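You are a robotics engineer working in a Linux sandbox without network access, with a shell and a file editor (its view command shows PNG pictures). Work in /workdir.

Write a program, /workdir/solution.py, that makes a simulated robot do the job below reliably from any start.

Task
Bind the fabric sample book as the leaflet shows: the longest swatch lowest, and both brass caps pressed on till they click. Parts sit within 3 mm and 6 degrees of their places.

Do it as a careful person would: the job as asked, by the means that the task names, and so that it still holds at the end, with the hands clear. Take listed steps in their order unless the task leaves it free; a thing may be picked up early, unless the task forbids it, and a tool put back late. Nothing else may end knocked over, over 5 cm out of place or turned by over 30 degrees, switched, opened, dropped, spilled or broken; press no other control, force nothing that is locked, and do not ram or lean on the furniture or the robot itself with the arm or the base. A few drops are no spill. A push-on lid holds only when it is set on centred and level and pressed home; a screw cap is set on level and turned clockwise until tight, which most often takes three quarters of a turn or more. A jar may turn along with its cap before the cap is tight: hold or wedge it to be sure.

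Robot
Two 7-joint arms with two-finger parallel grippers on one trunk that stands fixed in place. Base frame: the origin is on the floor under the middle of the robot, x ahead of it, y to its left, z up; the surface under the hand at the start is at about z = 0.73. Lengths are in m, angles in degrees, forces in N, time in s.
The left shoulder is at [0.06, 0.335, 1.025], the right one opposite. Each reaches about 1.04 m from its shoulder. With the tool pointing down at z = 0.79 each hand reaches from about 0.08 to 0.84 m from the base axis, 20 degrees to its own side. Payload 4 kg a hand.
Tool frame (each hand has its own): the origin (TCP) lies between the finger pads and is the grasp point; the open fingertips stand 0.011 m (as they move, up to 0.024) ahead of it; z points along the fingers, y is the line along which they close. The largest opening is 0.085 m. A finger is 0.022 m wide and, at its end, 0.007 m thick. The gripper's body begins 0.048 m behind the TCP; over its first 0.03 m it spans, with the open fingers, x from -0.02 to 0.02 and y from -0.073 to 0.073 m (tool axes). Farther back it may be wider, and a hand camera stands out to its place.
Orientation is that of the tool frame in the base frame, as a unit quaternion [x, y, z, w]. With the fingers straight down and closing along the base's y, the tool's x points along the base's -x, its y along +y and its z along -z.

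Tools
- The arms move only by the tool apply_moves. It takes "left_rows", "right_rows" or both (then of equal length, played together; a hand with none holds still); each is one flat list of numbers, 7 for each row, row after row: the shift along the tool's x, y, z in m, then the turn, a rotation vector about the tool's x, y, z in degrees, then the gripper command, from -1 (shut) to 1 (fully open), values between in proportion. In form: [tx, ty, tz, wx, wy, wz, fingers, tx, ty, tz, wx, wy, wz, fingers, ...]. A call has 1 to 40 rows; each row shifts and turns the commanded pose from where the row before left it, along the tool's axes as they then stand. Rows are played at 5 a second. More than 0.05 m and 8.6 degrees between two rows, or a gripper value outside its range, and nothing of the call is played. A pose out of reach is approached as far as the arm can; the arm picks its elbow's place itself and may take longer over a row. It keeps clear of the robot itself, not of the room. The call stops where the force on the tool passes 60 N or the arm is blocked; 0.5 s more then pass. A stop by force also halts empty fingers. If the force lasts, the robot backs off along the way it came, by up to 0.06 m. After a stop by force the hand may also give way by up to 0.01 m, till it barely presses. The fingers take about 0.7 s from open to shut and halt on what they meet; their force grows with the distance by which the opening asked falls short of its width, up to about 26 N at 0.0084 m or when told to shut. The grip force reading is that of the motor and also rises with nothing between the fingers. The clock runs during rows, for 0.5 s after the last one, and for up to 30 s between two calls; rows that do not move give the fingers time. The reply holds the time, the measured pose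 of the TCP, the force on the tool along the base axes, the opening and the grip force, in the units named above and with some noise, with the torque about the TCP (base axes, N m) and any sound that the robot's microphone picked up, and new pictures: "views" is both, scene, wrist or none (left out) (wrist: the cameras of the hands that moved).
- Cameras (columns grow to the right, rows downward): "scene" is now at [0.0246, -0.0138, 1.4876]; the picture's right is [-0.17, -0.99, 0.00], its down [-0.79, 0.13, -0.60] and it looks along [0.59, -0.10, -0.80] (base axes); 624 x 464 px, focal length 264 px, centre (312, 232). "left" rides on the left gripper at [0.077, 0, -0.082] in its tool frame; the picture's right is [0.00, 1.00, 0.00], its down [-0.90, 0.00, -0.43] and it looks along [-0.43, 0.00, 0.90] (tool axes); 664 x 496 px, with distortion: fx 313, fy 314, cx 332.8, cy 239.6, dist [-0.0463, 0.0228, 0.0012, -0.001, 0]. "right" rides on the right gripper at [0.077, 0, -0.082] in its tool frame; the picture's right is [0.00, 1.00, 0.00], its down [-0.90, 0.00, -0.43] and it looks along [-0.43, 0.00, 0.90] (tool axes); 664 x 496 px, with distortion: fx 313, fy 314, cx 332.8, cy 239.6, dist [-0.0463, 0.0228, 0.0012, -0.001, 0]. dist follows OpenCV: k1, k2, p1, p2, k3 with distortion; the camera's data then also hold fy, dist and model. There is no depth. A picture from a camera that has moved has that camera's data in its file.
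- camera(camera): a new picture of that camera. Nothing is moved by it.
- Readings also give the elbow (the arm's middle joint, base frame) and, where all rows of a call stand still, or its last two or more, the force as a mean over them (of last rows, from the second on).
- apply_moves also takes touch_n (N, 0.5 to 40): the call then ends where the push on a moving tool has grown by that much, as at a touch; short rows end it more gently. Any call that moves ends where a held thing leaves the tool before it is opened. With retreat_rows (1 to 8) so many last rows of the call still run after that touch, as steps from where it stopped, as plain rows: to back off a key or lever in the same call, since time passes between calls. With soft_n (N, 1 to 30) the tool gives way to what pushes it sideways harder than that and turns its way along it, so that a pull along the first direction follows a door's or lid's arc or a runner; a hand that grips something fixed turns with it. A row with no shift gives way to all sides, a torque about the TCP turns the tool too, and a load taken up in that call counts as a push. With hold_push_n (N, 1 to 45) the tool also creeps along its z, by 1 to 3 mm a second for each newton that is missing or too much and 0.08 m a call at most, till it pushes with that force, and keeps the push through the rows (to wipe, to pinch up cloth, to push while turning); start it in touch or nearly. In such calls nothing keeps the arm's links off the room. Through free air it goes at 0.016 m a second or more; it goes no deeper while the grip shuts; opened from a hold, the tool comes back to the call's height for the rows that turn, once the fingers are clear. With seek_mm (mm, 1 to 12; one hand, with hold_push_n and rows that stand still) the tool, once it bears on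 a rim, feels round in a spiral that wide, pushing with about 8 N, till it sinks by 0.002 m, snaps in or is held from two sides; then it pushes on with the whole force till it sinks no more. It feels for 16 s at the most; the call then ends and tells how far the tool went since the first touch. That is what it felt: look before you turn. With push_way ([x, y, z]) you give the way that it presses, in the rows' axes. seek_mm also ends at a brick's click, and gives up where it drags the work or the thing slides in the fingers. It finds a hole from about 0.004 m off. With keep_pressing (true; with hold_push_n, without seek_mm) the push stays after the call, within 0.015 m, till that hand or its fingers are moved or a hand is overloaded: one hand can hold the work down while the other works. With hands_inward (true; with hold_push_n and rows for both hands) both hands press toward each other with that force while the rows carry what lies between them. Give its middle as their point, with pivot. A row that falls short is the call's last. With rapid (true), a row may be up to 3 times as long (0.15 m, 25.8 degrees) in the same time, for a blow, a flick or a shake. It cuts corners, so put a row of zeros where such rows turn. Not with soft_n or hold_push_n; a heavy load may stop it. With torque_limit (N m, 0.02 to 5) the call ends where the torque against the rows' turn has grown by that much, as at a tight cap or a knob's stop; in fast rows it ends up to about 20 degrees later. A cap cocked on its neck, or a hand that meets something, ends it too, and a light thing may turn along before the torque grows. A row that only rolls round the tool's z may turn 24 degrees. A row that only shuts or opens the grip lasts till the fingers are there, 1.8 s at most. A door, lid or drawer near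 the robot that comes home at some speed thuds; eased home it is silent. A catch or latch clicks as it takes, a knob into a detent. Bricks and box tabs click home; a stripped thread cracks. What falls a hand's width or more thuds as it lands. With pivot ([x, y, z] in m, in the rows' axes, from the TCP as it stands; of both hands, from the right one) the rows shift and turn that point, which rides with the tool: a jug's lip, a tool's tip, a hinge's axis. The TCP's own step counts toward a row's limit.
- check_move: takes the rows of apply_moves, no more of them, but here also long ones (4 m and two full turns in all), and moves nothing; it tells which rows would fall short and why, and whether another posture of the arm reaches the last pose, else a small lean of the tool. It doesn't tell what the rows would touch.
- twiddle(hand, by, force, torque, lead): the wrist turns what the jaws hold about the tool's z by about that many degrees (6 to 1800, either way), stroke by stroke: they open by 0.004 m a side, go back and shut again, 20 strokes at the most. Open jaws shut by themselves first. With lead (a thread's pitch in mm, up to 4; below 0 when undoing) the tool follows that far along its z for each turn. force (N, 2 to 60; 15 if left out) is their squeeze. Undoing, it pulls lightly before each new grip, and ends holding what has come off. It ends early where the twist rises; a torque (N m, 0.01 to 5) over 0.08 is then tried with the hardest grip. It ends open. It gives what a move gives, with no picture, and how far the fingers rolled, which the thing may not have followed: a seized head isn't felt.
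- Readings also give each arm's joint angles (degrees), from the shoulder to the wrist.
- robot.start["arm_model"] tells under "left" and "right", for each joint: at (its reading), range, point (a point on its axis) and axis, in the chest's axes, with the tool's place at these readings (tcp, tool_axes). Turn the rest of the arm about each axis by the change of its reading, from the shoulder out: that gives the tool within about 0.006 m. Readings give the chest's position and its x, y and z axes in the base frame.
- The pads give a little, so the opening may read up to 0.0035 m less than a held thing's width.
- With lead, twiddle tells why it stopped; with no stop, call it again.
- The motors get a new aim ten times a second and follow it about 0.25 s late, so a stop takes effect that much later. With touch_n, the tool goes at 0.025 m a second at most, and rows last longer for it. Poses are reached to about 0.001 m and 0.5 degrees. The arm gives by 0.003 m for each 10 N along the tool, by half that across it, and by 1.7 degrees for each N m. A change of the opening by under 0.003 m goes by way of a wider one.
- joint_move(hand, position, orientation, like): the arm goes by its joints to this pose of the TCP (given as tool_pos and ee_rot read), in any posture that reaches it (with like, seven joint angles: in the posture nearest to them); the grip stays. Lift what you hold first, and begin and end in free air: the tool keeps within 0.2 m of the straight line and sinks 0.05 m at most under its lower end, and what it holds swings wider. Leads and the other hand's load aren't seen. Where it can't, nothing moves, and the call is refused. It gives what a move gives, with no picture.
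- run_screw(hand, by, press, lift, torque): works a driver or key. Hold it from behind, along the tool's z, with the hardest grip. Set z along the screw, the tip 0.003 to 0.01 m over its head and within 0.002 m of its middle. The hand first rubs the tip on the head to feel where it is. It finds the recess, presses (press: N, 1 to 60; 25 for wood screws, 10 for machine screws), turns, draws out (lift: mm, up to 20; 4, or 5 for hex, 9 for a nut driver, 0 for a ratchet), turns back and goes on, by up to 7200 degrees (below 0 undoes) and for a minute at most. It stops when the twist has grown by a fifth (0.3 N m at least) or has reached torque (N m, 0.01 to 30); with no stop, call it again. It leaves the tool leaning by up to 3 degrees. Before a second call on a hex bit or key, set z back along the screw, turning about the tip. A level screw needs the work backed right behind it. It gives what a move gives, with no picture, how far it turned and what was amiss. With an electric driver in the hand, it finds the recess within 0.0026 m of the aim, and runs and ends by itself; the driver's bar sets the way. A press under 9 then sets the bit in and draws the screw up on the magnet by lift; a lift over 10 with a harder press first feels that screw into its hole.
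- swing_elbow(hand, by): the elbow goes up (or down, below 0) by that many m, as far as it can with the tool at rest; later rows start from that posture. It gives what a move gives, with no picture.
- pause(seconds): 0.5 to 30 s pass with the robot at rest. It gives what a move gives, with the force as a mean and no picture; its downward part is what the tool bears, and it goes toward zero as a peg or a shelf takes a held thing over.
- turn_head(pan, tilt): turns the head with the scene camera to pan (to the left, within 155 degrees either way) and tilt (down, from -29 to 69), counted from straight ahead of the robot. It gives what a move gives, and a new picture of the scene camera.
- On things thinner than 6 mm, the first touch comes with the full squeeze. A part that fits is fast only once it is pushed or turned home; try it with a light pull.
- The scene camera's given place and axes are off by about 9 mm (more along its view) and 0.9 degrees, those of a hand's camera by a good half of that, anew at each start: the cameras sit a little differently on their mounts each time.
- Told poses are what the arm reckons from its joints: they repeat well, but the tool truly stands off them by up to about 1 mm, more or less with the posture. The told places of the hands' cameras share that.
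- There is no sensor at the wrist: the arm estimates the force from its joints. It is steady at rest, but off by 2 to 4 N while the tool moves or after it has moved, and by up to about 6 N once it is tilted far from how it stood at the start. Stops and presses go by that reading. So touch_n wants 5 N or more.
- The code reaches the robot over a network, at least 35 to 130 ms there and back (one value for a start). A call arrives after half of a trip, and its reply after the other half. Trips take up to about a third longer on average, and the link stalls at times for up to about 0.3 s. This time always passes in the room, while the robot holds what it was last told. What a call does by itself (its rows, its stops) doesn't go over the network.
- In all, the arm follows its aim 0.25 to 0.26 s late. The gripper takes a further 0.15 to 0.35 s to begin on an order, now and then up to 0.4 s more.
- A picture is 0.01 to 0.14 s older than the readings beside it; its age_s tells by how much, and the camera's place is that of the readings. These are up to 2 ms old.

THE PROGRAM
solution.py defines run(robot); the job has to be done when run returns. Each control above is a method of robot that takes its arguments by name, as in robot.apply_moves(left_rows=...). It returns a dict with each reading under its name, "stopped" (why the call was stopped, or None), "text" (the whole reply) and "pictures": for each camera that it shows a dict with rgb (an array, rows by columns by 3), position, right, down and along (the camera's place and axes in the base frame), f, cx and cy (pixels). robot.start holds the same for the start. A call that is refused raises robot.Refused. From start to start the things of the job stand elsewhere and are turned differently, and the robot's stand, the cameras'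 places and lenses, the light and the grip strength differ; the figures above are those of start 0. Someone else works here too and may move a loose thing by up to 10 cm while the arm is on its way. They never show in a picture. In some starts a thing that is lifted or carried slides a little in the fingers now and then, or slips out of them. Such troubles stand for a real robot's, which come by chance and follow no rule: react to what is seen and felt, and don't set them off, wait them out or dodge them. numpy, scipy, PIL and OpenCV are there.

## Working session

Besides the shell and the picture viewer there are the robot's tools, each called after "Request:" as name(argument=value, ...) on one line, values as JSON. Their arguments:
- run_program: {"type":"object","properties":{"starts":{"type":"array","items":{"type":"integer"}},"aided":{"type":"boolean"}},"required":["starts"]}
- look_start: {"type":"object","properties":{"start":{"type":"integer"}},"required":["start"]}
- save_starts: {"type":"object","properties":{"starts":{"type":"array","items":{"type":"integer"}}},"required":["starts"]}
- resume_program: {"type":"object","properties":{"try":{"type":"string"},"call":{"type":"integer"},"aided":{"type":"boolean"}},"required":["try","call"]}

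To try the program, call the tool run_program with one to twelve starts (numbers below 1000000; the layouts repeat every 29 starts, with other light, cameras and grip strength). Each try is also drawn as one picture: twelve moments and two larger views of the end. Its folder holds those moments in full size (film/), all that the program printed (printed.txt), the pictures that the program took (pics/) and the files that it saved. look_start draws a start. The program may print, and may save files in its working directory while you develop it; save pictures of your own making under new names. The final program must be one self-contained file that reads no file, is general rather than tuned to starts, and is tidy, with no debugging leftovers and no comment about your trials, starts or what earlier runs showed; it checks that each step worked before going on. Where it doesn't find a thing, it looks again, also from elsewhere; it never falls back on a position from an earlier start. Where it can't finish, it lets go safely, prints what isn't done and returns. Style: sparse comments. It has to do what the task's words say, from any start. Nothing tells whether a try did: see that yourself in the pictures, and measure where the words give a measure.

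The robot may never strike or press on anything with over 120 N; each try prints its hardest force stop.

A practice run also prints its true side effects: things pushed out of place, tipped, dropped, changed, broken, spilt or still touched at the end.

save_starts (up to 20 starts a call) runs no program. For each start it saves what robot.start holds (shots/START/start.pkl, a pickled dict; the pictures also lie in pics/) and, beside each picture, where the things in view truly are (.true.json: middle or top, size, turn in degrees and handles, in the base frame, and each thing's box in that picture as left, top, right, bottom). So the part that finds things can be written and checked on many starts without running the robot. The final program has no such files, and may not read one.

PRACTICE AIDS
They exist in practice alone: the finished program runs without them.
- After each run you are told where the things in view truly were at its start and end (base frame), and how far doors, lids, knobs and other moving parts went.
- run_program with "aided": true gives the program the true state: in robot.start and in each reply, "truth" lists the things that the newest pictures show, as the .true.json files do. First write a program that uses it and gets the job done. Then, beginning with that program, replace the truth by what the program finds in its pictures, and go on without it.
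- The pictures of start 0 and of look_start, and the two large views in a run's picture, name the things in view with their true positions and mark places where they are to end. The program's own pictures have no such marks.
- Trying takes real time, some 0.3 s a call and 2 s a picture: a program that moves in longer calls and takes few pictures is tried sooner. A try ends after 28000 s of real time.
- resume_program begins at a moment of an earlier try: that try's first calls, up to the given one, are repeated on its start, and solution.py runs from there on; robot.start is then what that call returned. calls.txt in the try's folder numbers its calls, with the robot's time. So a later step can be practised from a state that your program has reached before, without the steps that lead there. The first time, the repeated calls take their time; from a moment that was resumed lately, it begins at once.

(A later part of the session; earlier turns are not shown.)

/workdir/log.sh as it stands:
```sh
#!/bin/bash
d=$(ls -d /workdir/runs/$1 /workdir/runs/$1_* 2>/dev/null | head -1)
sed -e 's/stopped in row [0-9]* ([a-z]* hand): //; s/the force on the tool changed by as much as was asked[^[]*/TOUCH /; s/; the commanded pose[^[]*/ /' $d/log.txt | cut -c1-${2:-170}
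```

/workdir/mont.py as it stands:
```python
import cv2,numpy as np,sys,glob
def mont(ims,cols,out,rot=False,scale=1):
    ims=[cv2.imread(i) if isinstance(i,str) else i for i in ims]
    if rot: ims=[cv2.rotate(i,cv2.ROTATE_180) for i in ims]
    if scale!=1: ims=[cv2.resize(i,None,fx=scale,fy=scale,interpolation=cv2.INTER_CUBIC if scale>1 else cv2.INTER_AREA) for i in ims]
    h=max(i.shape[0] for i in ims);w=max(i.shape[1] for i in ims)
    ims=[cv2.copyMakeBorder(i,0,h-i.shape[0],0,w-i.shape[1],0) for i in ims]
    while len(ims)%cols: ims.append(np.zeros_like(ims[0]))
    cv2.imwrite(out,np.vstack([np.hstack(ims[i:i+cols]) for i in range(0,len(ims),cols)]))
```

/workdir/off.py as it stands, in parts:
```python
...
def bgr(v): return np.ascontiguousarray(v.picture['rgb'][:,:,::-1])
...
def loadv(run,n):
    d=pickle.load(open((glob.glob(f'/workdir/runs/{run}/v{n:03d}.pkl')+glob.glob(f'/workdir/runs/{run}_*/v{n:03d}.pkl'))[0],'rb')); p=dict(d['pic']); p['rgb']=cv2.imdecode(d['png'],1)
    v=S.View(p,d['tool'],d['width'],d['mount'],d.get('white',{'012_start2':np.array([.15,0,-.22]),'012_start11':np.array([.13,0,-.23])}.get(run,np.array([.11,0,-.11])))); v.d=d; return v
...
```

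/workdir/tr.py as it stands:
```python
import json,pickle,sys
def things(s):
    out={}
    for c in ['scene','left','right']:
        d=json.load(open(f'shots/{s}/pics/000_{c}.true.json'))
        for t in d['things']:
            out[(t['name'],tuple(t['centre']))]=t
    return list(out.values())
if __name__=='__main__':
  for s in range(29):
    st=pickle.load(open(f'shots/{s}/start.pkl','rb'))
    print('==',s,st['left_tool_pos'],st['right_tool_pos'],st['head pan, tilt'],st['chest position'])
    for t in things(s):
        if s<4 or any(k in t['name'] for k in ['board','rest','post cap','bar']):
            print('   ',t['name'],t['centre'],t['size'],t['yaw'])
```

Request:
run_program(starts=[4,13,20,26,10], aided=true)

```text
start 4: the program ran to its end; ended at 624 s after 572 calls; force stops 0; side effects: none; picture: runs/022_start4/film.png
truly, at the start (base frame, m): sample book back board middle [0.642, 0.002, 0.76], turned -90.0 degrees; blue twill swatch middle [0.683, -0.075, 0.744], turned -90.0 degrees; yellow tweed swatch middle [0.654, 0.173, 0.744], turned -86.0 degrees; green velvet swatch middle [0.54, -0.15, 0.744], turned -90.0 degrees; pink linen swatch middle [0.503, 0.085, 0.744], turned -86.0 degrees; grey wool swatch middle [0.489, 0.16, 0.744], turned -86.0 degrees; red canvas swatch middle [0.68, -0.151, 0.744], turned -90.0 degrees; teal corduroy swatch middle [0.521, -0.074, 0.744], turned -90.0 degrees; sample book clamp bar middle [0.62, 0.094, 0.746], turned -86.0 degrees; brass post cap middle [0.59, -0.253, 0.736], turned 13.0 degrees; brass post cap middle [0.654, -0.254, 0.736], turned -112.0 degrees; ribbed card rest middle [0.587, 0.13, 0.736], turned -86.0 degrees; ribbed card rest middle [0.621, -0.113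, 0.736], turned -90.0 degrees; black screw foot middle [0.665, -0.435, 0.841], turned -90.0 degrees; brass leg ferrule middle [0.665, -0.435, 0.826], turned -90.0 degrees; white leg bead middle [0.665, -0.435, 0.815], turned -90.0 degrees
truly, at the end (base frame, m): sample book back board middle [0.632, 0.016, 0.76], turned -90.0 degrees; blue twill swatch middle [0.635, 0.016, 0.744], turned -90.0 degrees; yellow tweed swatch middle [0.643, 0.016, 0.749], turned -90.0 degrees; green velvet swatch middle [0.652, 0.016, 0.753], turned -90.0 degrees; pink linen swatch middle [0.66, 0.016, 0.758], turned -90.0 degrees; grey wool swatch middle [0.669, 0.016, 0.762], turned -90.0 degrees; red canvas swatch middle [0.677, 0.016, 0.767], turned -90.0 degrees; teal corduroy swatch middle [0.686, 0.016, 0.771], turned 90.0 degrees; sample book clamp bar middle [0.702, 0.016, 0.777], turned -90.0 degrees; brass post cap middle [0.702, 0.031, 0.789], turned 13.0 degrees; brass post cap middle [0.702, 0.001, 0.789], turned -107.0 degrees; ribbed card rest middle [0.587, 0.13, 0.736], turned -86.0 degrees; ribbed card rest middle [0.623, -0.111, 0.736], turned -89.0 degrees; sample book leaflet middle [0.892, 0.002, 0.863], turned -90.0 degrees; new beech bobbin middle [0.725, -0.305, 0.742], turned -90.0 degrees
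Trying again to put the blue swatch on the posts: PRACTICE drop of the blue swatch 89 mm aside.
Trying again to put the yellow swatch on the posts: the yellow swatch slipped out of the fingers.
Trying again to put the green swatch on the posts: PRACTICE drop of the green swatch 80 mm aside.
Trying again to put the pink swatch on the posts: PRACTICE drop of the pink swatch 96 mm aside.
Trying again to put the grey swatch on the posts: the grey swatch slipped out of the fingers.
Trying again to put the red swatch on the posts: PRACTICE drop of the red swatch 92 mm aside.
Trying again to put the red swatch on the posts: the fingers did not get the red swatch.
Trying again to put the red swatch on the posts: the red swatch slipped out of the fingers.
Trying again to put the red swatch on the posts: the fingers did not get the red swatch.
Making room around the red swatch.
Trying again to put the teal swatch on the posts: PRACTICE drop of the teal swatch 33 mm aside.
Trying again to put the teal swatch on the posts: it has to be laid on its rest and taken anew.
Trying again to put the clamp bar on the posts: PRACTICE drop of the clamp bar 88 mm aside.
The book is bound.
calls 572 pictures 99 cpu 75 clock 623.8

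start 13: the program ran to its end; ended at 1883 s after 1627 calls; force stops 0; side effects: none; picture: runs/022_start13/film.png
truly, at the start (base frame, m): sample book back board middle [0.647, 0.091, 0.76], turned -90.0 degrees; blue twill swatch middle [0.682, 0.014, 0.744], turned -90.0 degrees; yellow tweed swatch middle [0.685, 0.265, 0.744], turned -91.0 degrees; green velvet swatch middle [0.54, -0.062, 0.744], turned -90.0 degrees; pink linen swatch middle [0.526, 0.192, 0.744], turned -91.0 degrees; grey wool swatch middle [0.52, 0.268, 0.744], turned -91.0 degrees; red canvas swatch middle [0.68, -0.062, 0.744], turned -90.0 degrees; teal corduroy swatch middle [0.52, 0.014, 0.744], turned -90.0 degrees; sample book clamp bar middle [0.643, 0.19, 0.746], turned -91.0 degrees; brass post cap middle [0.474, 0.116, 0.736], turned -1.0 degrees; brass post cap middle [0.523, 0.082, 0.736], turned 25.0 degrees; ribbed card rest middle [0.62, -0.024, 0.736], turned -90.0 degrees; black screw foot middle [0.665, -0.335, 0.841], turned -90.0 degrees; brass leg ferrule middle [0.665, -0.335, 0.826], turned -90.0 degrees; white leg bead middle [0.665, -0.335, 0.815], turned -90.0 degrees; grey leg baluster middle [0.665, -0.335, 0.796], turned -90.0 degrees
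truly, at the end (base frame, m): sample book back board middle [0.549, 0.064, 0.76], turned -90.0 degrees; blue twill swatch middle [0.552, 0.064, 0.744], turned -89.0 degrees; yellow tweed swatch middle [0.56, 0.064, 0.749], turned -90.0 degrees; green velvet swatch middle [0.568, 0.064, 0.753], turned -90.0 degrees; pink linen swatch middle [0.577, 0.064, 0.758], turned -90.0 degrees; grey wool swatch middle [0.585, 0.065, 0.762], turned -90.0 degrees; red canvas swatch middle [0.594, 0.065, 0.767], turned -90.0 degrees; teal corduroy swatch middle [0.602, 0.065, 0.771], turned -90.0 degrees; sample book clamp bar middle [0.619, 0.064, 0.777], turned -90.0 degrees; brass post cap middle [0.619, 0.079, 0.789], turned -80.0 degrees; black screw foot middle [0.665, -0.335, 0.841], turned -90.0 degrees; white leg bead middle [0.665, -0.335, 0.815], turned -90.0 degrees; ribbed card rest middle [0.62, -0.039, 0.736], turned -90.0 degrees; grey leg baluster middle [0.665, -0.335, 0.796], turned -90.0 degrees; dark leg collar middle [0.665, -0.335, 0.778], turned -90.0 degrees; ribbed card rest middle [0.614, 0.228, 0.736], turned -90.0 degrees
Trying again to put the blue swatch on the posts: PRACTICE drop of the blue swatch 78 mm aside.
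Trying again to put the yellow swatch on the posts: PRACTICE drop of the yellow swatch 61 mm aside.
Making room around the yellow swatch.
Trying again to put the green swatch on the posts: PRACTICE drop of the green swatch 75 mm aside.
Trying again to put the pink swatch on the posts: PRACTICE drop of the pink swatch 55 mm aside.
Trying again to put the pink swatch on the posts: the pink swatch slipped out of the fingers.
Trying again to put the grey swatch on the posts: PRACTICE drop of the grey swatch 45 mm aside.
Making room around the grey swatch.
Trying again to put the red swatch on the posts: PRACTICE drop of the red swatch 76 mm aside.
Trying again to put the teal swatch on the posts: PRACTICE drop of the teal swatch 109 mm aside.
Trying again to put the clamp bar on the posts: PRACTICE drop of the clamp bar 70 mm aside.
Making room around the clamp bar.
Trying again to press a cap on till it clicks: a move was refused: it found no way there; nothing moved.
While clearing the hand: a move was refused: it found no way there; nothing moved.
Trying again to press a cap on till it clicks: the post cap was not found.
Trying again to press a cap on till it clicks: the post cap was not found.
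Trying again to press a cap on till it clicks: the post cap was not found.
Trying again to press a cap on till it clicks: the post cap was not found.
Trying again to press a cap on till it clicks: the post cap was not found.
Trying again to press a cap on till it clicks: the post cap was not found.
Trying again to press a cap on till it clicks: the post cap was not found.
Trying again to press a cap on till it clicks: the post cap was not found.
Trying again to press a cap on till it clicks: the post cap was not found.
Not finished: could not press a cap on till it clicks.
calls 1627 pictures 402 cpu 347 clock 1882.7

start 20: the program ran to its end; ended at 836 s after 790 calls; force stops 0; side effects: none; picture: runs/022_start20/film.png
truly, at the start (base frame, m): sample book back board middle [0.635, 0.001, 0.76], turned -90.0 degrees; blue twill swatch middle [0.67, -0.088, 0.744], turned -90.0 degrees; yellow tweed swatch middle [0.69, 0.166, 0.744], turned -90.0 degrees; green velvet swatch middle [0.529, -0.165, 0.744], turned -90.0 degrees; pink linen swatch middle [0.533, 0.09, 0.744], turned -90.0 degrees; grey wool swatch middle [0.525, 0.166, 0.744], turned -90.0 degrees; red canvas swatch middle [0.669, -0.164, 0.744], turned -90.0 degrees; teal corduroy swatch middle [0.508, -0.089, 0.744], turned -90.0 degrees; sample book clamp bar middle [0.65, 0.09, 0.746], turned -90.0 degrees; brass post cap middle [0.762, -0.239, 0.736], turned 127.0 degrees; brass post cap middle [0.636, 0.219, 0.736], turned -128.0 degrees; ribbed card rest middle [0.608, -0.126, 0.736], turned -90.0 degrees; black screw foot middle [0.665, -0.435, 0.841], turned -90.0 degrees; brass leg ferrule middle [0.665, -0.435, 0.826], turned -90.0 degrees; ribbed card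 rest middle [0.62, 0.128, 0.736], turned -90.0 degrees; white leg bead middle [0.665, -0.435, 0.815], turned -90.0 degrees
truly, at the end (base frame, m): sample book back board middle [0.553, -0.021, 0.76], turned -88.0 degrees; blue twill swatch middle [0.555, -0.02, 0.744], turned -88.0 degrees; yellow tweed swatch middle [0.564, -0.02, 0.749], turned -88.0 degrees; green velvet swatch middle [0.572, -0.02, 0.753], turned -88.0 degrees; pink linen swatch middle [0.581, -0.019, 0.758], turned -88.0 degrees; grey wool swatch middle [0.589, -0.019, 0.762], turned -88.0 degrees; red canvas swatch middle [0.598, -0.019, 0.767], turned -87.0 degrees; teal corduroy swatch middle [0.607, -0.019, 0.771], turned -88.0 degrees; sample book clamp bar middle [0.622, -0.018, 0.777], turned -88.0 degrees; brass post cap middle [0.623, -0.033, 0.789], turned 127.0 degrees; brass post cap middle [0.622, -0.003, 0.789], turned -106.0 degrees; ribbed card rest middle [0.61, -0.123, 0.736], turned -89.0 degrees; ribbed card rest middle [0.622, 0.124, 0.736], turned -91.0 degrees; sample book leaflet middle [0.892, 0.002, 0.863], turned -90.0 degrees; new beech bobbin middle [0.725, -0.305, 0.742], turned -90.0 degrees
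Trying again to put the blue swatch on the posts: PRACTICE drop of the blue swatch 79 mm aside.
Trying again to put the yellow swatch on the posts: PRACTICE drop of the yellow swatch 45 mm aside.
Trying again to put the green swatch on the posts: PRACTICE drop of the green swatch 92 mm aside.
Trying again to put the pink swatch on the posts: PRACTICE drop of the pink swatch 102 mm aside.
Trying again to put the grey swatch on the posts: PRACTICE drop of the grey swatch 63 mm aside.
Making room around the grey swatch.
Trying again to put the red swatch on the posts: PRACTICE drop of the red swatch 78 mm aside.
Trying again to put the teal swatch on the posts: PRACTICE drop of the teal swatch 108 mm aside.
Trying again to put the clamp bar on the posts: PRACTICE drop of the clamp bar 75 mm aside.
Making room around the clamp bar.
Making room around the clamp bar.
Trying again to put the clamp bar on the posts: the clamp bar could not be made ready to take.
Making room around the clamp bar.
Trying again to press a cap on till it clicks: the fingers did not get the post cap.
The book is bound.
calls 790 pictures 158 cpu 129 clock 836.4

start 26: the program ran to its end; ended at 874 s after 815 calls; force stops 0; side effects: none; picture: runs/022_start26/film.png
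truly, at the start (base frame, m): sample book back board middle [0.696, -0.057, 0.76], turned -85.0 degrees; blue twill swatch middle [0.72, -0.18, 0.744], turned -87.0 degrees; yellow tweed swatch middle [0.748, 0.108, 0.744], turned -89.0 degrees; green velvet swatch middle [0.582, -0.263, 0.744], turned -87.0 degrees; pink linen swatch middle [0.592, 0.03, 0.744], turned -89.0 degrees; grey wool swatch middle [0.583, 0.105, 0.744], turned -89.0 degrees; red canvas swatch middle [0.722, -0.256, 0.744], turned -87.0 degrees; teal corduroy swatch middle [0.558, -0.189, 0.744], turned -87.0 degrees; sample book clamp bar middle [0.709, 0.031, 0.746], turned -89.0 degrees; brass post cap middle [0.554, -0.082, 0.736], turned 174.0 degrees; brass post cap middle [0.54, -0.048, 0.736], turned -13.0 degrees; ribbed card rest middle [0.679, 0.069, 0.736], turned -89.0 degrees; ribbed card rest middle [0.66, -0.221, 0.736], turned -87.0 degrees; black screw foot middle [0.715, -0.485, 0.841], turned -90.0 degrees; brass leg ferrule middle [0.715, -0.485, 0.826], turned -90.0 degrees; white leg bead middle [0.715, -0.485, 0.815], turned -90.0 degrees
truly, at the end (base frame, m): sample book back board middle [0.678, -0.056, 0.76], turned -82.0 degrees; blue twill swatch middle [0.681, -0.056, 0.744], turned -82.0 degrees; yellow tweed swatch middle [0.689, -0.054, 0.749], turned -82.0 degrees; green velvet swatch middle [0.697, -0.054, 0.753], turned -82.0 degrees; pink linen swatch middle [0.706, -0.053, 0.758], turned -82.0 degrees; grey wool swatch middle [0.714, -0.051, 0.762], turned -82.0 degrees; red canvas swatch middle [0.723, -0.05, 0.767], turned -82.0 degrees; teal corduroy swatch middle [0.731, -0.048, 0.771], turned -82.0 degrees; sample book clamp bar middle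 [0.747, -0.046, 0.777], turned -82.0 degrees; brass post cap middle [0.749, -0.061, 0.789], turned -177.0 degrees; brass post cap middle [0.745, -0.031, 0.789], turned 34.0 degrees; ribbed card rest middle [0.679, 0.069, 0.736], turned -89.0 degrees; ribbed card rest middle [0.666, -0.222, 0.736], turned -88.0 degrees; sample book leaflet middle [0.942, -0.048, 0.863], turned -90.0 degrees; new beech bobbin middle [0.775, -0.355, 0.742], turned -90.0 degrees
Trying again to put the blue swatch on the posts: PRACTICE drop of the blue swatch 72 mm aside.
Making room around the blue swatch.
Trying again to put the blue swatch on the posts: the blue swatch slipped out of the fingers.
Trying again to put the blue swatch on the posts: the fingers did not get the blue swatch.
Trying again to put the blue swatch on the posts: the blue swatch slipped out of the fingers.
Trying again to put the blue swatch on the posts: the blue swatch slipped out of the fingers.
Trying again to put the blue swatch on the posts: the fingers did not get the blue swatch.
Trying again to put the blue swatch on the posts: the fingers did not get the blue swatch.
Trying again to put the blue swatch on the posts: the blue swatch slipped out of the fingers.
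Trying again to put the yellow swatch on the posts: PRACTICE drop of the yellow swatch 51 mm aside.
Trying again to put the yellow swatch on the posts: the fingers did not get the yellow swatch.
Trying again to put the yellow swatch on the posts: the fingers did not get the yellow swatch.
Making room around the yellow swatch.
Trying again to put the yellow swatch on the posts: it has to be laid on its rest and taken anew.
Trying again to put the green swatch on the posts: PRACTICE drop of the green swatch 97 mm aside.
Trying again to put the pink swatch on the posts: PRACTICE drop of the pink swatch 87 mm aside.
Making room around the pink swatch.
Trying again to put the pink swatch on the posts: the board had moved.
Trying again to put the grey swatch on the posts: PRACTICE drop of the grey swatch 96 mm aside.
Trying again to put the red swatch on the posts: PRACTICE drop of the red swatch 44 mm aside.
Making room around the red swatch.
Making room around the red swatch.
Making room around the red swatch.
Trying again to put the teal swatch on the posts: PRACTICE drop of the teal swatch 87 mm aside.
Trying again to put the clamp bar on the posts: PRACTICE drop of the clamp bar 87 mm aside.
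The book is bound.
calls 815 pictures 137 cpu 117 clock 873.8

start 10: the program ran to its end; ended at 1909 s after 1550 calls; force stops 0; side effects: none; picture: runs/022_start10/film.png
truly, at the start (base frame, m): sample book back board middle [0.621, 0.098, 0.76], turned 91.0 degrees; blue twill swatch middle [0.682, 0.013, 0.744], turned -92.0 degrees; yellow tweed swatch middle [0.66, 0.265, 0.744], turned -88.0 degrees; green velvet swatch middle [0.538, -0.059, 0.744], turned -92.0 degrees; pink linen swatch middle [0.505, 0.184, 0.744], turned -88.0 degrees; grey wool swatch middle [0.495, 0.26, 0.744], turned -88.0 degrees; red canvas swatch middle [0.678, -0.063, 0.744], turned -92.0 degrees; teal corduroy swatch middle [0.52, 0.018, 0.744], turned -92.0 degrees; sample book clamp bar middle [0.622, 0.188, 0.746], turned -88.0 degrees; brass post cap middle [0.767, 0.129, 0.736], turned -128.0 degrees; brass post cap middle [0.531, -0.121, 0.736], turned -7.0 degrees; black screw foot middle [0.665, -0.335, 0.841], turned -90.0 degrees; brass leg ferrule middle [0.665, -0.335, 0.826], turned -90.0 degrees; ribbed card rest middle [0.619, -0.024, 0.736], turned -92.0 degrees; white leg bead middle [0.665, -0.335, 0.815], turned -90.0 degrees; ribbed card rest middle [0.591, 0.225, 0.736], turned -88.0 degrees
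truly, at the end (base frame, m): sample book back board middle [0.618, 0.098, 0.76], turned 92.0 degrees; blue twill swatch middle [0.615, 0.099, 0.744], turned 93.0 degrees; yellow tweed swatch middle [0.607, 0.097, 0.749], turned 93.0 degrees; green velvet swatch middle [0.598, 0.097, 0.753], turned 93.0 degrees; pink linen swatch middle [0.59, 0.097, 0.758], turned 93.0 degrees; grey wool swatch middle [0.581, 0.096, 0.762], turned 92.0 degrees; red canvas swatch middle [0.573, 0.095, 0.767], turned 91.0 degrees; teal corduroy swatch middle [0.564, 0.096, 0.771], turned 92.0 degrees; sample book clamp bar middle [0.628, 0.14, 0.753], turned 93.0 degrees; brass post cap middle [0.767, 0.129, 0.736], turned -128.0 degrees; brass post cap middle [0.531, -0.121, 0.736], turned -7.0 degrees; ribbed card rest middle [0.591, 0.225, 0.736], turned -88.0 degrees; ribbed card rest middle [0.619, -0.024, 0.736], turned -92.0 degrees
Trying again to put the blue swatch on the posts: PRACTICE drop of the blue swatch 57 mm aside.
Trying again to put the yellow swatch on the posts: PRACTICE drop of the yellow swatch 21 mm aside.
Trying again to put the green swatch on the posts: the green swatch slipped out of the fingers.
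Trying again to put the green swatch on the posts: the green swatch slipped out of the fingers.
Trying again to put the pink swatch on the posts: PRACTICE drop of the pink swatch 37 mm aside.
Trying again to put the grey swatch on the posts: PRACTICE drop of the grey swatch 57 mm aside.
Trying again to put the red swatch on the posts: PRACTICE drop of the red swatch 64 mm aside.
Trying again to put the teal swatch on the posts: PRACTICE drop of the teal swatch 77 mm aside.
Trying again to put the clamp bar on the posts: PRACTICE drop of the clamp bar 106 mm aside.
Trying again to put the clamp bar on the posts: the clamp bar could not be made ready to take.
Trying again to put the clamp bar on the posts: the clamp bar was not found.
Trying again to put the clamp bar on the posts: the clamp bar was not found.
Trying again to put the clamp bar on the posts: the clamp bar could not be made ready to take.
Trying again to put the clamp bar on the posts: the clamp bar was not found.
Trying again to put the clamp bar on the posts: the clamp bar was not found.
Trying again to put the clamp bar on the posts: the clamp bar was not found.
Trying again to put the clamp bar on the posts: the clamp bar was not found.
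Trying again to put the clamp bar on the posts: the clamp bar was not found.
Not finished: could not put the clamp bar on the posts.
calls 1550 pictures 406 cpu 472 clock 1909.0
```

```bash
cd /workdir && ./log.sh 022_start4 180 | sed -n '/PRACTICE drop of the teal/,/PRACTICE drop of the clamp/p' | grep -v "find_posts\|feel\|shut" | head -16; echo;  ./log.sh 022_start13 180 | grep -B32 -A8 "found no way there" | grep -v "find_posts\|feel\|shut" | head -36; echo; ./log.sh 022_start10 180 | sed -n '/PRACTICE drop of the clamp/,+24p' | grep -v "find_posts"
```

```text
Trying again to put the teal swatch on the posts: PRACTICE drop of the teal swatch 33 mm aside.
  MOVED teal corduroy swatch [ 0.521 -0.074  0.744] -> [ 0.616 -0.057  0.743] 187.0 157
 v68 [402] right view_of t=457.0 j=[52, 55, 35, 72, -24, 41, -19]
    misfit None
 v69 [405] right search t=458.5 j=[59, 46, 39, 80, -20, 39, -21]
 v70 [408] right approach t=462.1 j=[53, 49, 34, 84, -16, 41, -11]
    confirm teal swatch [632.4 -57.3 737.5] [  7.9  -0.7 -21.2]
    approach teal swatch right [632.4 -57.3 737.5] [  7.9  -0.7 -21.2] ang [ 10.  13. -12.] open 0.056 back 31 room 1.4 HOME truth [([0.616, -0.057, 0.743], 187.0, 157)]
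Trying again to put the teal swatch on the posts: it has to be laid on its rest and taken anew.
 v71 [424] right approach t=480.6 j=[57, 39, 32, 108, -25, 21, -11]
    confirm teal swatch [536.3 -78.6 740. ] [1.5 0.  0. ]
    approach teal swatch right [536.3 -78.6 740. ] [1.5 0.  0. ] ang [ 1. 20. -0.] open 0.066 back 9 room 9.5 truth [([0.519, -0.078, 0.744], 181.0, 180)]
 v72 [434] right line_up t=491.3 j=[50, 55, 33, 71, -25, 42, -16]
    see_load slid 1.5 tipped 2.5 at [673.8  12.9 802.3] [ 1.9 -1.3 -1.5] truth [([0.658, 0.012, 0.807], 181.0, 178)]
 v73 [437] right enter t=493.6 j=[48, 61, 35, 61, -27, 48, -19]
    see_load slid 0.4 tipped 0.4 at [702.8  14.3 780.3] [-0.5  0.2 -2.3] truth [([0.687, 0.015, 0.786], 179.0, 177)]

 v92 [530] left line_up t=600.3 j=[39, 40, 12, 96, 5, 26, -35]
    see_load slid 1.4 tipped 0.1 at [588.7  77.5 800.4] [ 0.2 -0.1 -0.1] truth [([0.588, 0.079, 0.807], 10.0, 1), ([0.453, 0.083, 0.736], 105.0, 0)]
 v93 [536] left enter t=605.6 j=[35, 44, 10, 91, 4, 26, -32]
    see_load slid 8.8 tipped 13.4 at [614.1  78.1 777.8] [-0.2 13.3 -0.6] truth [([0.618, 0.08, 0.792], 9.0, 1), ([0.453, 0.083, 0.736], 105.0, 0)]
  [537] left stop= ['heard: snap'] at [0.6185, 0.0777, 0.811] F=[-6.7, 1.2, 15.2] w=0.0148
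 v94 [543] left view_of t=613.7 j=[42, 40, 14, 98, 5, 23, -37]
 v95 [546] left examine_cap t=615.7 j=[57, 35, 25, 117, 7, 10, -46]
 v96 [549] left examine_cap t=617.3 j=[77, 32, 35, 130, 4, 5, -53]
 v97 [552] left examine_cap t=619.2 j=[39, 30, 19, 128, 15, 0, -39]
 v98 [555] left examine_cap t=621.2 j=[44, 39, 16, 104, 10, 16, -42]
 v99 [558] left examine_cap t=623.0 j=[65, 41, 23, 101, 9, 22, -58]
    examine_cap False truth [([0.619, 0.079, 0.789], 10.0, 0), ([0.453, 0.083, 0.736], 105.0, 0)]
 v100 [561] left search t=625.4 j=[70, 31, 25, 103, 11, 31, -59]
 v101 [566] right examine_cap t=633.1 j=[79, 44, 29, 101, 3, 25, -63]
 v102 [569] right examine_cap t=634.7 j=[95, 41, 34, 109, 3, 24, -73]
 v103 [572] right examine_cap t=636.5 j=[81, 53, 28, 79, 0, 40, -65]
 v104 [575] right examine_cap t=638.3 j=[68, 47, 26, 92, 2, 28, -55]
 v105 [578] right examine_cap t=640.1 j=[74, 36, 30, 119, 5, 11, -56]
    examine_cap mid [452.8  82.6 735.2] tilt 0 mouth -180 truth [([0.619, 0.079, 0.789], 10.0, 0), ([0.453, 0.083, 0.736], 105.0, 0)]
 v106 [581] right approach t=644.9 j=[92, 49, 39, 107, 32, 16, -98]
    confirm post cap [452.9  82.8 727.8] [-0.  0.  0.]
    approach post cap right [452.9  82.8 727.8] [180.   0.   0.] ang [180.  20.   0.] open 0.030 back -9 room 3.1 truth [([0.619, 0.079, 0.789], 10.0, 0), ([0.453, 0.083, 0.736], 1
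  JOINT_MOVE right
Trying again to press a cap on till it clicks: a move was refused: it found no way there; nothing moved.
  JOINT_MOVE right
While clearing the hand: a move was refused: it found no way there; nothing moved.
  [593] right stop= ['heard: thud, thud'] at [0.4516, 0.0833, 0.9682] F=[2.3, 0.8, 0.3] w=0.0705
  JOINT_MOVE right
  MOVED brass post cap [0.618 0.08  0.792] -> [0.137 0.077 0.053] -13.0 90
 v107 [597] right view_of t=677.5 j=[44, 47, 0, 79, 24, 38, -60]
 v108 [600] right search t=679.1 j=[49, 39, 2, 84, 25, 41, -65]
 v109 [603] right search t=681.8 j=[36, 41, 0, 79, 23, 41, -52]

Trying again to put the clamp bar on the posts: PRACTICE drop of the clamp bar 106 mm aside.
  MOVED sample book clamp bar [0.622 0.188 0.746] -> [0.628 0.14  0.753] 183.0 135
 v67 [402] left view_of t=516.5 j=[68, 45, 55, 110, -58, 30, 19]
    misfit None
 v68 [405] left search t=518.1 j=[82, 38, 67, 115, -50, 31, 12]
 v69 [408] left search t=521.2 j=[97, 41, 69, 109, -39, 37, -12]
 v70 [413] right search t=529.7 j=[67, 50, 2, 59, 23, 61, -76]
 v71 [416] right search t=533.4 j=[36, 41, 0, 78, 22, 42, -51]
 v72 [421] left search t=540.5 j=[162, -35, 140, 102, 52, 34, -52]
 v73 [424] left view_of t=543.7 j=[171, -49, 128, 105, 79, 45, -87]
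    confirm clamp bar False
 v74 [427] left search t=545.5 j=[167, -39, 121, 110, 72, 48, -85]
 v75 [430] left search t=548.2 j=[151, -43, 118, 102, 70, 47, -64]
  CHECK left hand would fall short: row 3 (row 3: joint 1 at its end (1 is at the shoulder); short by 0.038 m and 0.0 degrees; another posture of the arm reaches the last pose)
  JOINT_MOVE left
 v76 [436] left search t=562.6 j=[37, 40, 0, 79, 22, 41, -51]
 v77 [441] right search t=571.2 j=[65, 50, -1, 58, 26, 62, -77]
 v78 [444] right search t=574.3 j=[55, 26, 3, 108, 33, 34, -78]
 v79 [447] right search t=577.7 j=[5, 30, -9, 101, 22, 25, -30]
 v80 [452] left search t=585.2 j=[66, 50, 0, 59, 26, 62, -77]
 v81 [455] left search t=588.8 j=[38, 38, 10, 83, 16, 56, -89]
 v82 [458] left search t=591.6 j=[25, 40, 9, 78, 15, 55, -76]
 v83 [461] left view_of t=595.3 j=[18, 37, -5, 105, 29, 18, -42]
    confirm clamp bar False
```

```bash
cd /workdir && python - <<'E'
from off import *
ims=[]
for run,n in [('022_start4',70),('022_start4',71),('022_start4',98),('022_start10',67),('022_start10',68),('022_start13',95),('022_start13',106),('022_start13',99)]:
    v=loadv(run,n); im=cv2.rotate(bgr(v),cv2.ROTATE_180)[60:430,110:560].copy(); cv2.putText(im,f"{run} {n} {v.d['who']}",(4,16),0,0.6,(0,255,0),2); ims.append(im)
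mont(ims,4,'v/a.png',scale=0.85)
E
./log.sh 022_start13 180 | grep -A14 "v106" | cut -c1-150 | grep -v "^ v\|approach\|confirm"; sed -n 582,594p runs/022_start13/calls.txt | tr '\n' ';'
```

```text
    feel short 0.3 off [ 0.5 -0.8]
    feel short -0.4 off [-0.3  0.2]
    shut to 0.0000: 0.0148
  JOINT_MOVE right
Trying again to press a cap on till it clicks: a move was refused: it found no way there; nothing moved.
  JOINT_MOVE right
While clearing the hand: a move was refused: it found no way there; nothing moved.
  [593] right stop= ['heard: thud, thud'] at [0.4516, 0.0833, 0.9682] F=[2.3, 0.8, 0.3] w=0.0705
  JOINT_MOVE right
  MOVED brass post cap [0.618 0.08  0.792] -> [0.137 0.077 0.053] -13.0 90
    find_posts False ({0, 1},) [619.6  63.4 741.9] [0.8 0.  0. ]
582 645.5 s check_move;583 651.5 s apply_moves;584 654.0 s apply_moves;585 655.0 s apply_moves;586 656.3 s apply_moves;587 657.7 s apply_moves;588 659.3 s apply_moves;589 660.9 s apply_moves;590 662.0 s apply_moves;591 663.8 s apply_moves;592 673.9 s joint_move;593 674.0 s check_move;594 677.5 s apply_moves;
```

View /workdir/v/a.png

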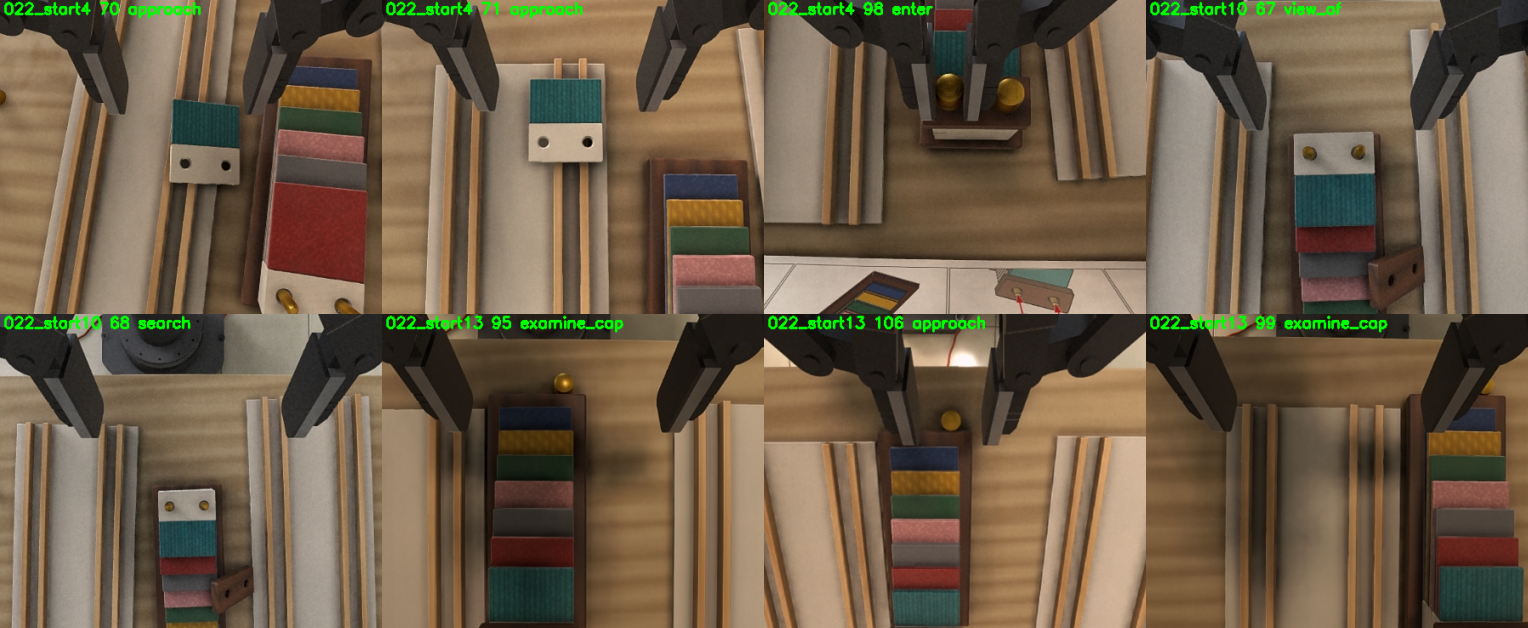

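```bash
cd /workdir && ./log.sh 022_start26 200 | sed -n '/PRACTICE drop of the blue/,/Making room around the yellow/p' | grep "approach [a-z]* swatch\|shut\|Trying\|slide\|MOVED blue\|MOVED yell" | sed 's/Trying again to put the [a-z]* swatch on the posts//; s/ swatch//' | cut -c1-175; echo; ./log.sh 022_start4 200 | sed -n '/PRACTICE drop of the red/,/PRACTICE drop of the teal/p' | grep "approach [a-z]* swatch\|shut\|Trying\|slide\|MOVED red" | sed 's/Trying again to put the [a-z]* swatch on the posts//; s/ swatch//' | cut -c1-175
```

```text
: PRACTICE drop of the blue 72 mm aside.
  MOVED blue twill [ 0.72  -0.18   0.744] -> [ 0.701 -0.128  0.732] 4.0 0
    shut to 0.0000: 0.0359
    slide posts right ang [ 5. 25.  0.] wanted [-12.  10.] went [-10.   9.]
    approach blue right [ 767.6 -122.9  729.2] [4. 0. 0.] ang [ 4. 20.  0.] open 0.060 back 29 room 0.5 truth [([0.701, -0.128, 0.732], 4.0, 0)]
    shut to 0.0460: 0.0485
: the blue slipped out of the fingers.
    approach blue right [ 767.2 -125.6  729.2] [3.2 0.  0. ] ang [ 3. 27.  0.] open 0.060 back 28 room 0.4 truth [([0.7, -0.129, 0.732], 3.0, 0)]
    shut to 0.0460: 0.0459
: the fingers did not get the blue.
    approach blue right [ 768.  -127.3  729.2] [2.7 0.  0. ] ang [ 3. 27.  0.] open 0.056 back 58 room 0.4 truth [([0.701, -0.131, 0.732], 3.0, 0)]
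    shut to 0.0460: 0.0485
: the blue slipped out of the fingers.
    approach blue right [ 767.4 -127.8  729.2] [1.8 0.  0. ] ang [ 2. 20. -0.] open 0.056 back 39 room 0.4 truth [([0.701, -0.13, 0.732], 2.0, 0)]
    shut to 0.0460: 0.0488
: the blue slipped out of the fingers.
    approach blue right [ 767.6 -127.3  729.2] [1. 0. 0.] ang [ 1. 27.  0.] open 0.060 back 38 room 0.6 truth [([0.701, -0.128, 0.732], 1.0, 0)]
    shut to 0.0460: 0.0481
: the fingers did not get the blue.
    approach blue right [ 768.5 -128.5  729.2] [2. 0. 0.] ang [ 2. 27.  0.] open 0.056 back 58 room 0.3 truth [([0.702, -0.131, 0.732], 2.0, 0)]
    shut to 0.0460: 0.0474
: the fingers did not get the blue.
    approach blue right [ 769.3 -128.4  729.2] [1.7 0.  0. ] ang [ 2. 20.  0.] open 0.056 back 59 room 0.2 truth [([0.702, -0.13, 0.732], 2.0, 0)]
    shut to 0.0460: 0.0485
: the blue slipped out of the fingers.
    approach blue right [ 769. -130.  732.] [ 2.  -0.6 -4.8] ang [ 4. 27. -5.] open 0.056 back 48 room 0.9 truth [([0.702, -0.132, 0.734], 2.0, 5)]
    shut to 0.0460: 0.05
  MOVED blue twill [ 0.687 -0.047  0.785] -> [ 0.688 -0.047  0.744] 6.0 0
    approach yellow left [806.2 108.3 741.2] [0.7 0.  0. ] ang [ 1. 20.  0.] open 0.066 back 9 room 12.4 truth [([0.748, 0.108, 0.744], 1.0, 0)]
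    shut to 0.0460: 0.05
: PRACTICE drop of the yellow 51 mm aside.
  MOVED yellow tweed [0.748 0.108 0.744] -> [0.695 0.004 0.75 ] 5.0 10
    approach yellow right [753.    9.8 748.1] [ 5.2 -0.6 10.4] ang [-2. 34. 13.] open 0.056 back 49 room 0.2 truth [([0.695, 0.004, 0.75], 5.0, 10)]
    shut to 0.0460: 0.0474
: the fingers did not get the yellow.
    approach yellow left [754.   11.4 749.4] [ 5.7 -1.1 10.5] ang [ 2. 21. 11.] open 0.060 back 39 room 0.1 truth [([0.696, 0.006, 0.75], 6.0, 11)]
    shut to 0.0460: 0.0481
: the fingers did not get the yellow.

: PRACTICE drop of the red 92 mm aside.
  MOVED red canvas [ 0.68  -0.151  0.744] -> [ 0.672 -0.089  0.744] -1.0 17
    approach red right [697.1 -89.7 738.9] [-1.  -2.4 17.7] ang [-16.  41.  24.] open 0.060 back 10 room 0.8 truth [([0.672, -0.089, 0.744], -1.0, 17)]
    shut to 0.0460: 0.0469
: the fingers did not get the red.
    approach red right [698.  -90.7 737.3] [-1.3 -2.6 15.4] ang [-7. 22. 17.] open 0.060 back -1 room 0.3 truth [([0.672, -0.09, 0.743], -1.0, 14)]
    shut to 0.0460: 0.0493
: the red slipped out of the fingers.
    approach red right [699.7 -90.2 737.4] [ 0.2 -1.6 15. ] ang [-5. 21. 16.] open 0.060 back -11 room 1.1 truth [([0.674, -0.09, 0.743], 0.0, 15)]
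    shut to 0.0460: 0.0459
: the fingers did not get the red.
    shut to 0.0000: 0.036
    slide posts left ang [ 0. 10. -0.] wanted [-11.  11.] went [-9. 10.]
    approach red right [698.8 -93.5 736.1] [-1.  -1.1 12.2] ang [-4. 14. 13.] open 0.056 back 11 room 1.0 truth [([0.674, -0.094, 0.742], -1.0, 13)]
    shut to 0.0460: 0.05
  MOVED red canvas [0.678 0.014 0.786] -> [0.679 0.014 0.767] 1.0 0
    approach teal right [539.2 -76.  740. ] [2.8 0.  0. ] ang [ 3. 20.  0.] open 0.066 back 9 room 11.3 truth [([0.523, -0.076, 0.744], 2.0, 0)]
    shut to 0.0460: 0.05
: PRACTICE drop of the teal 33 mm aside.
```

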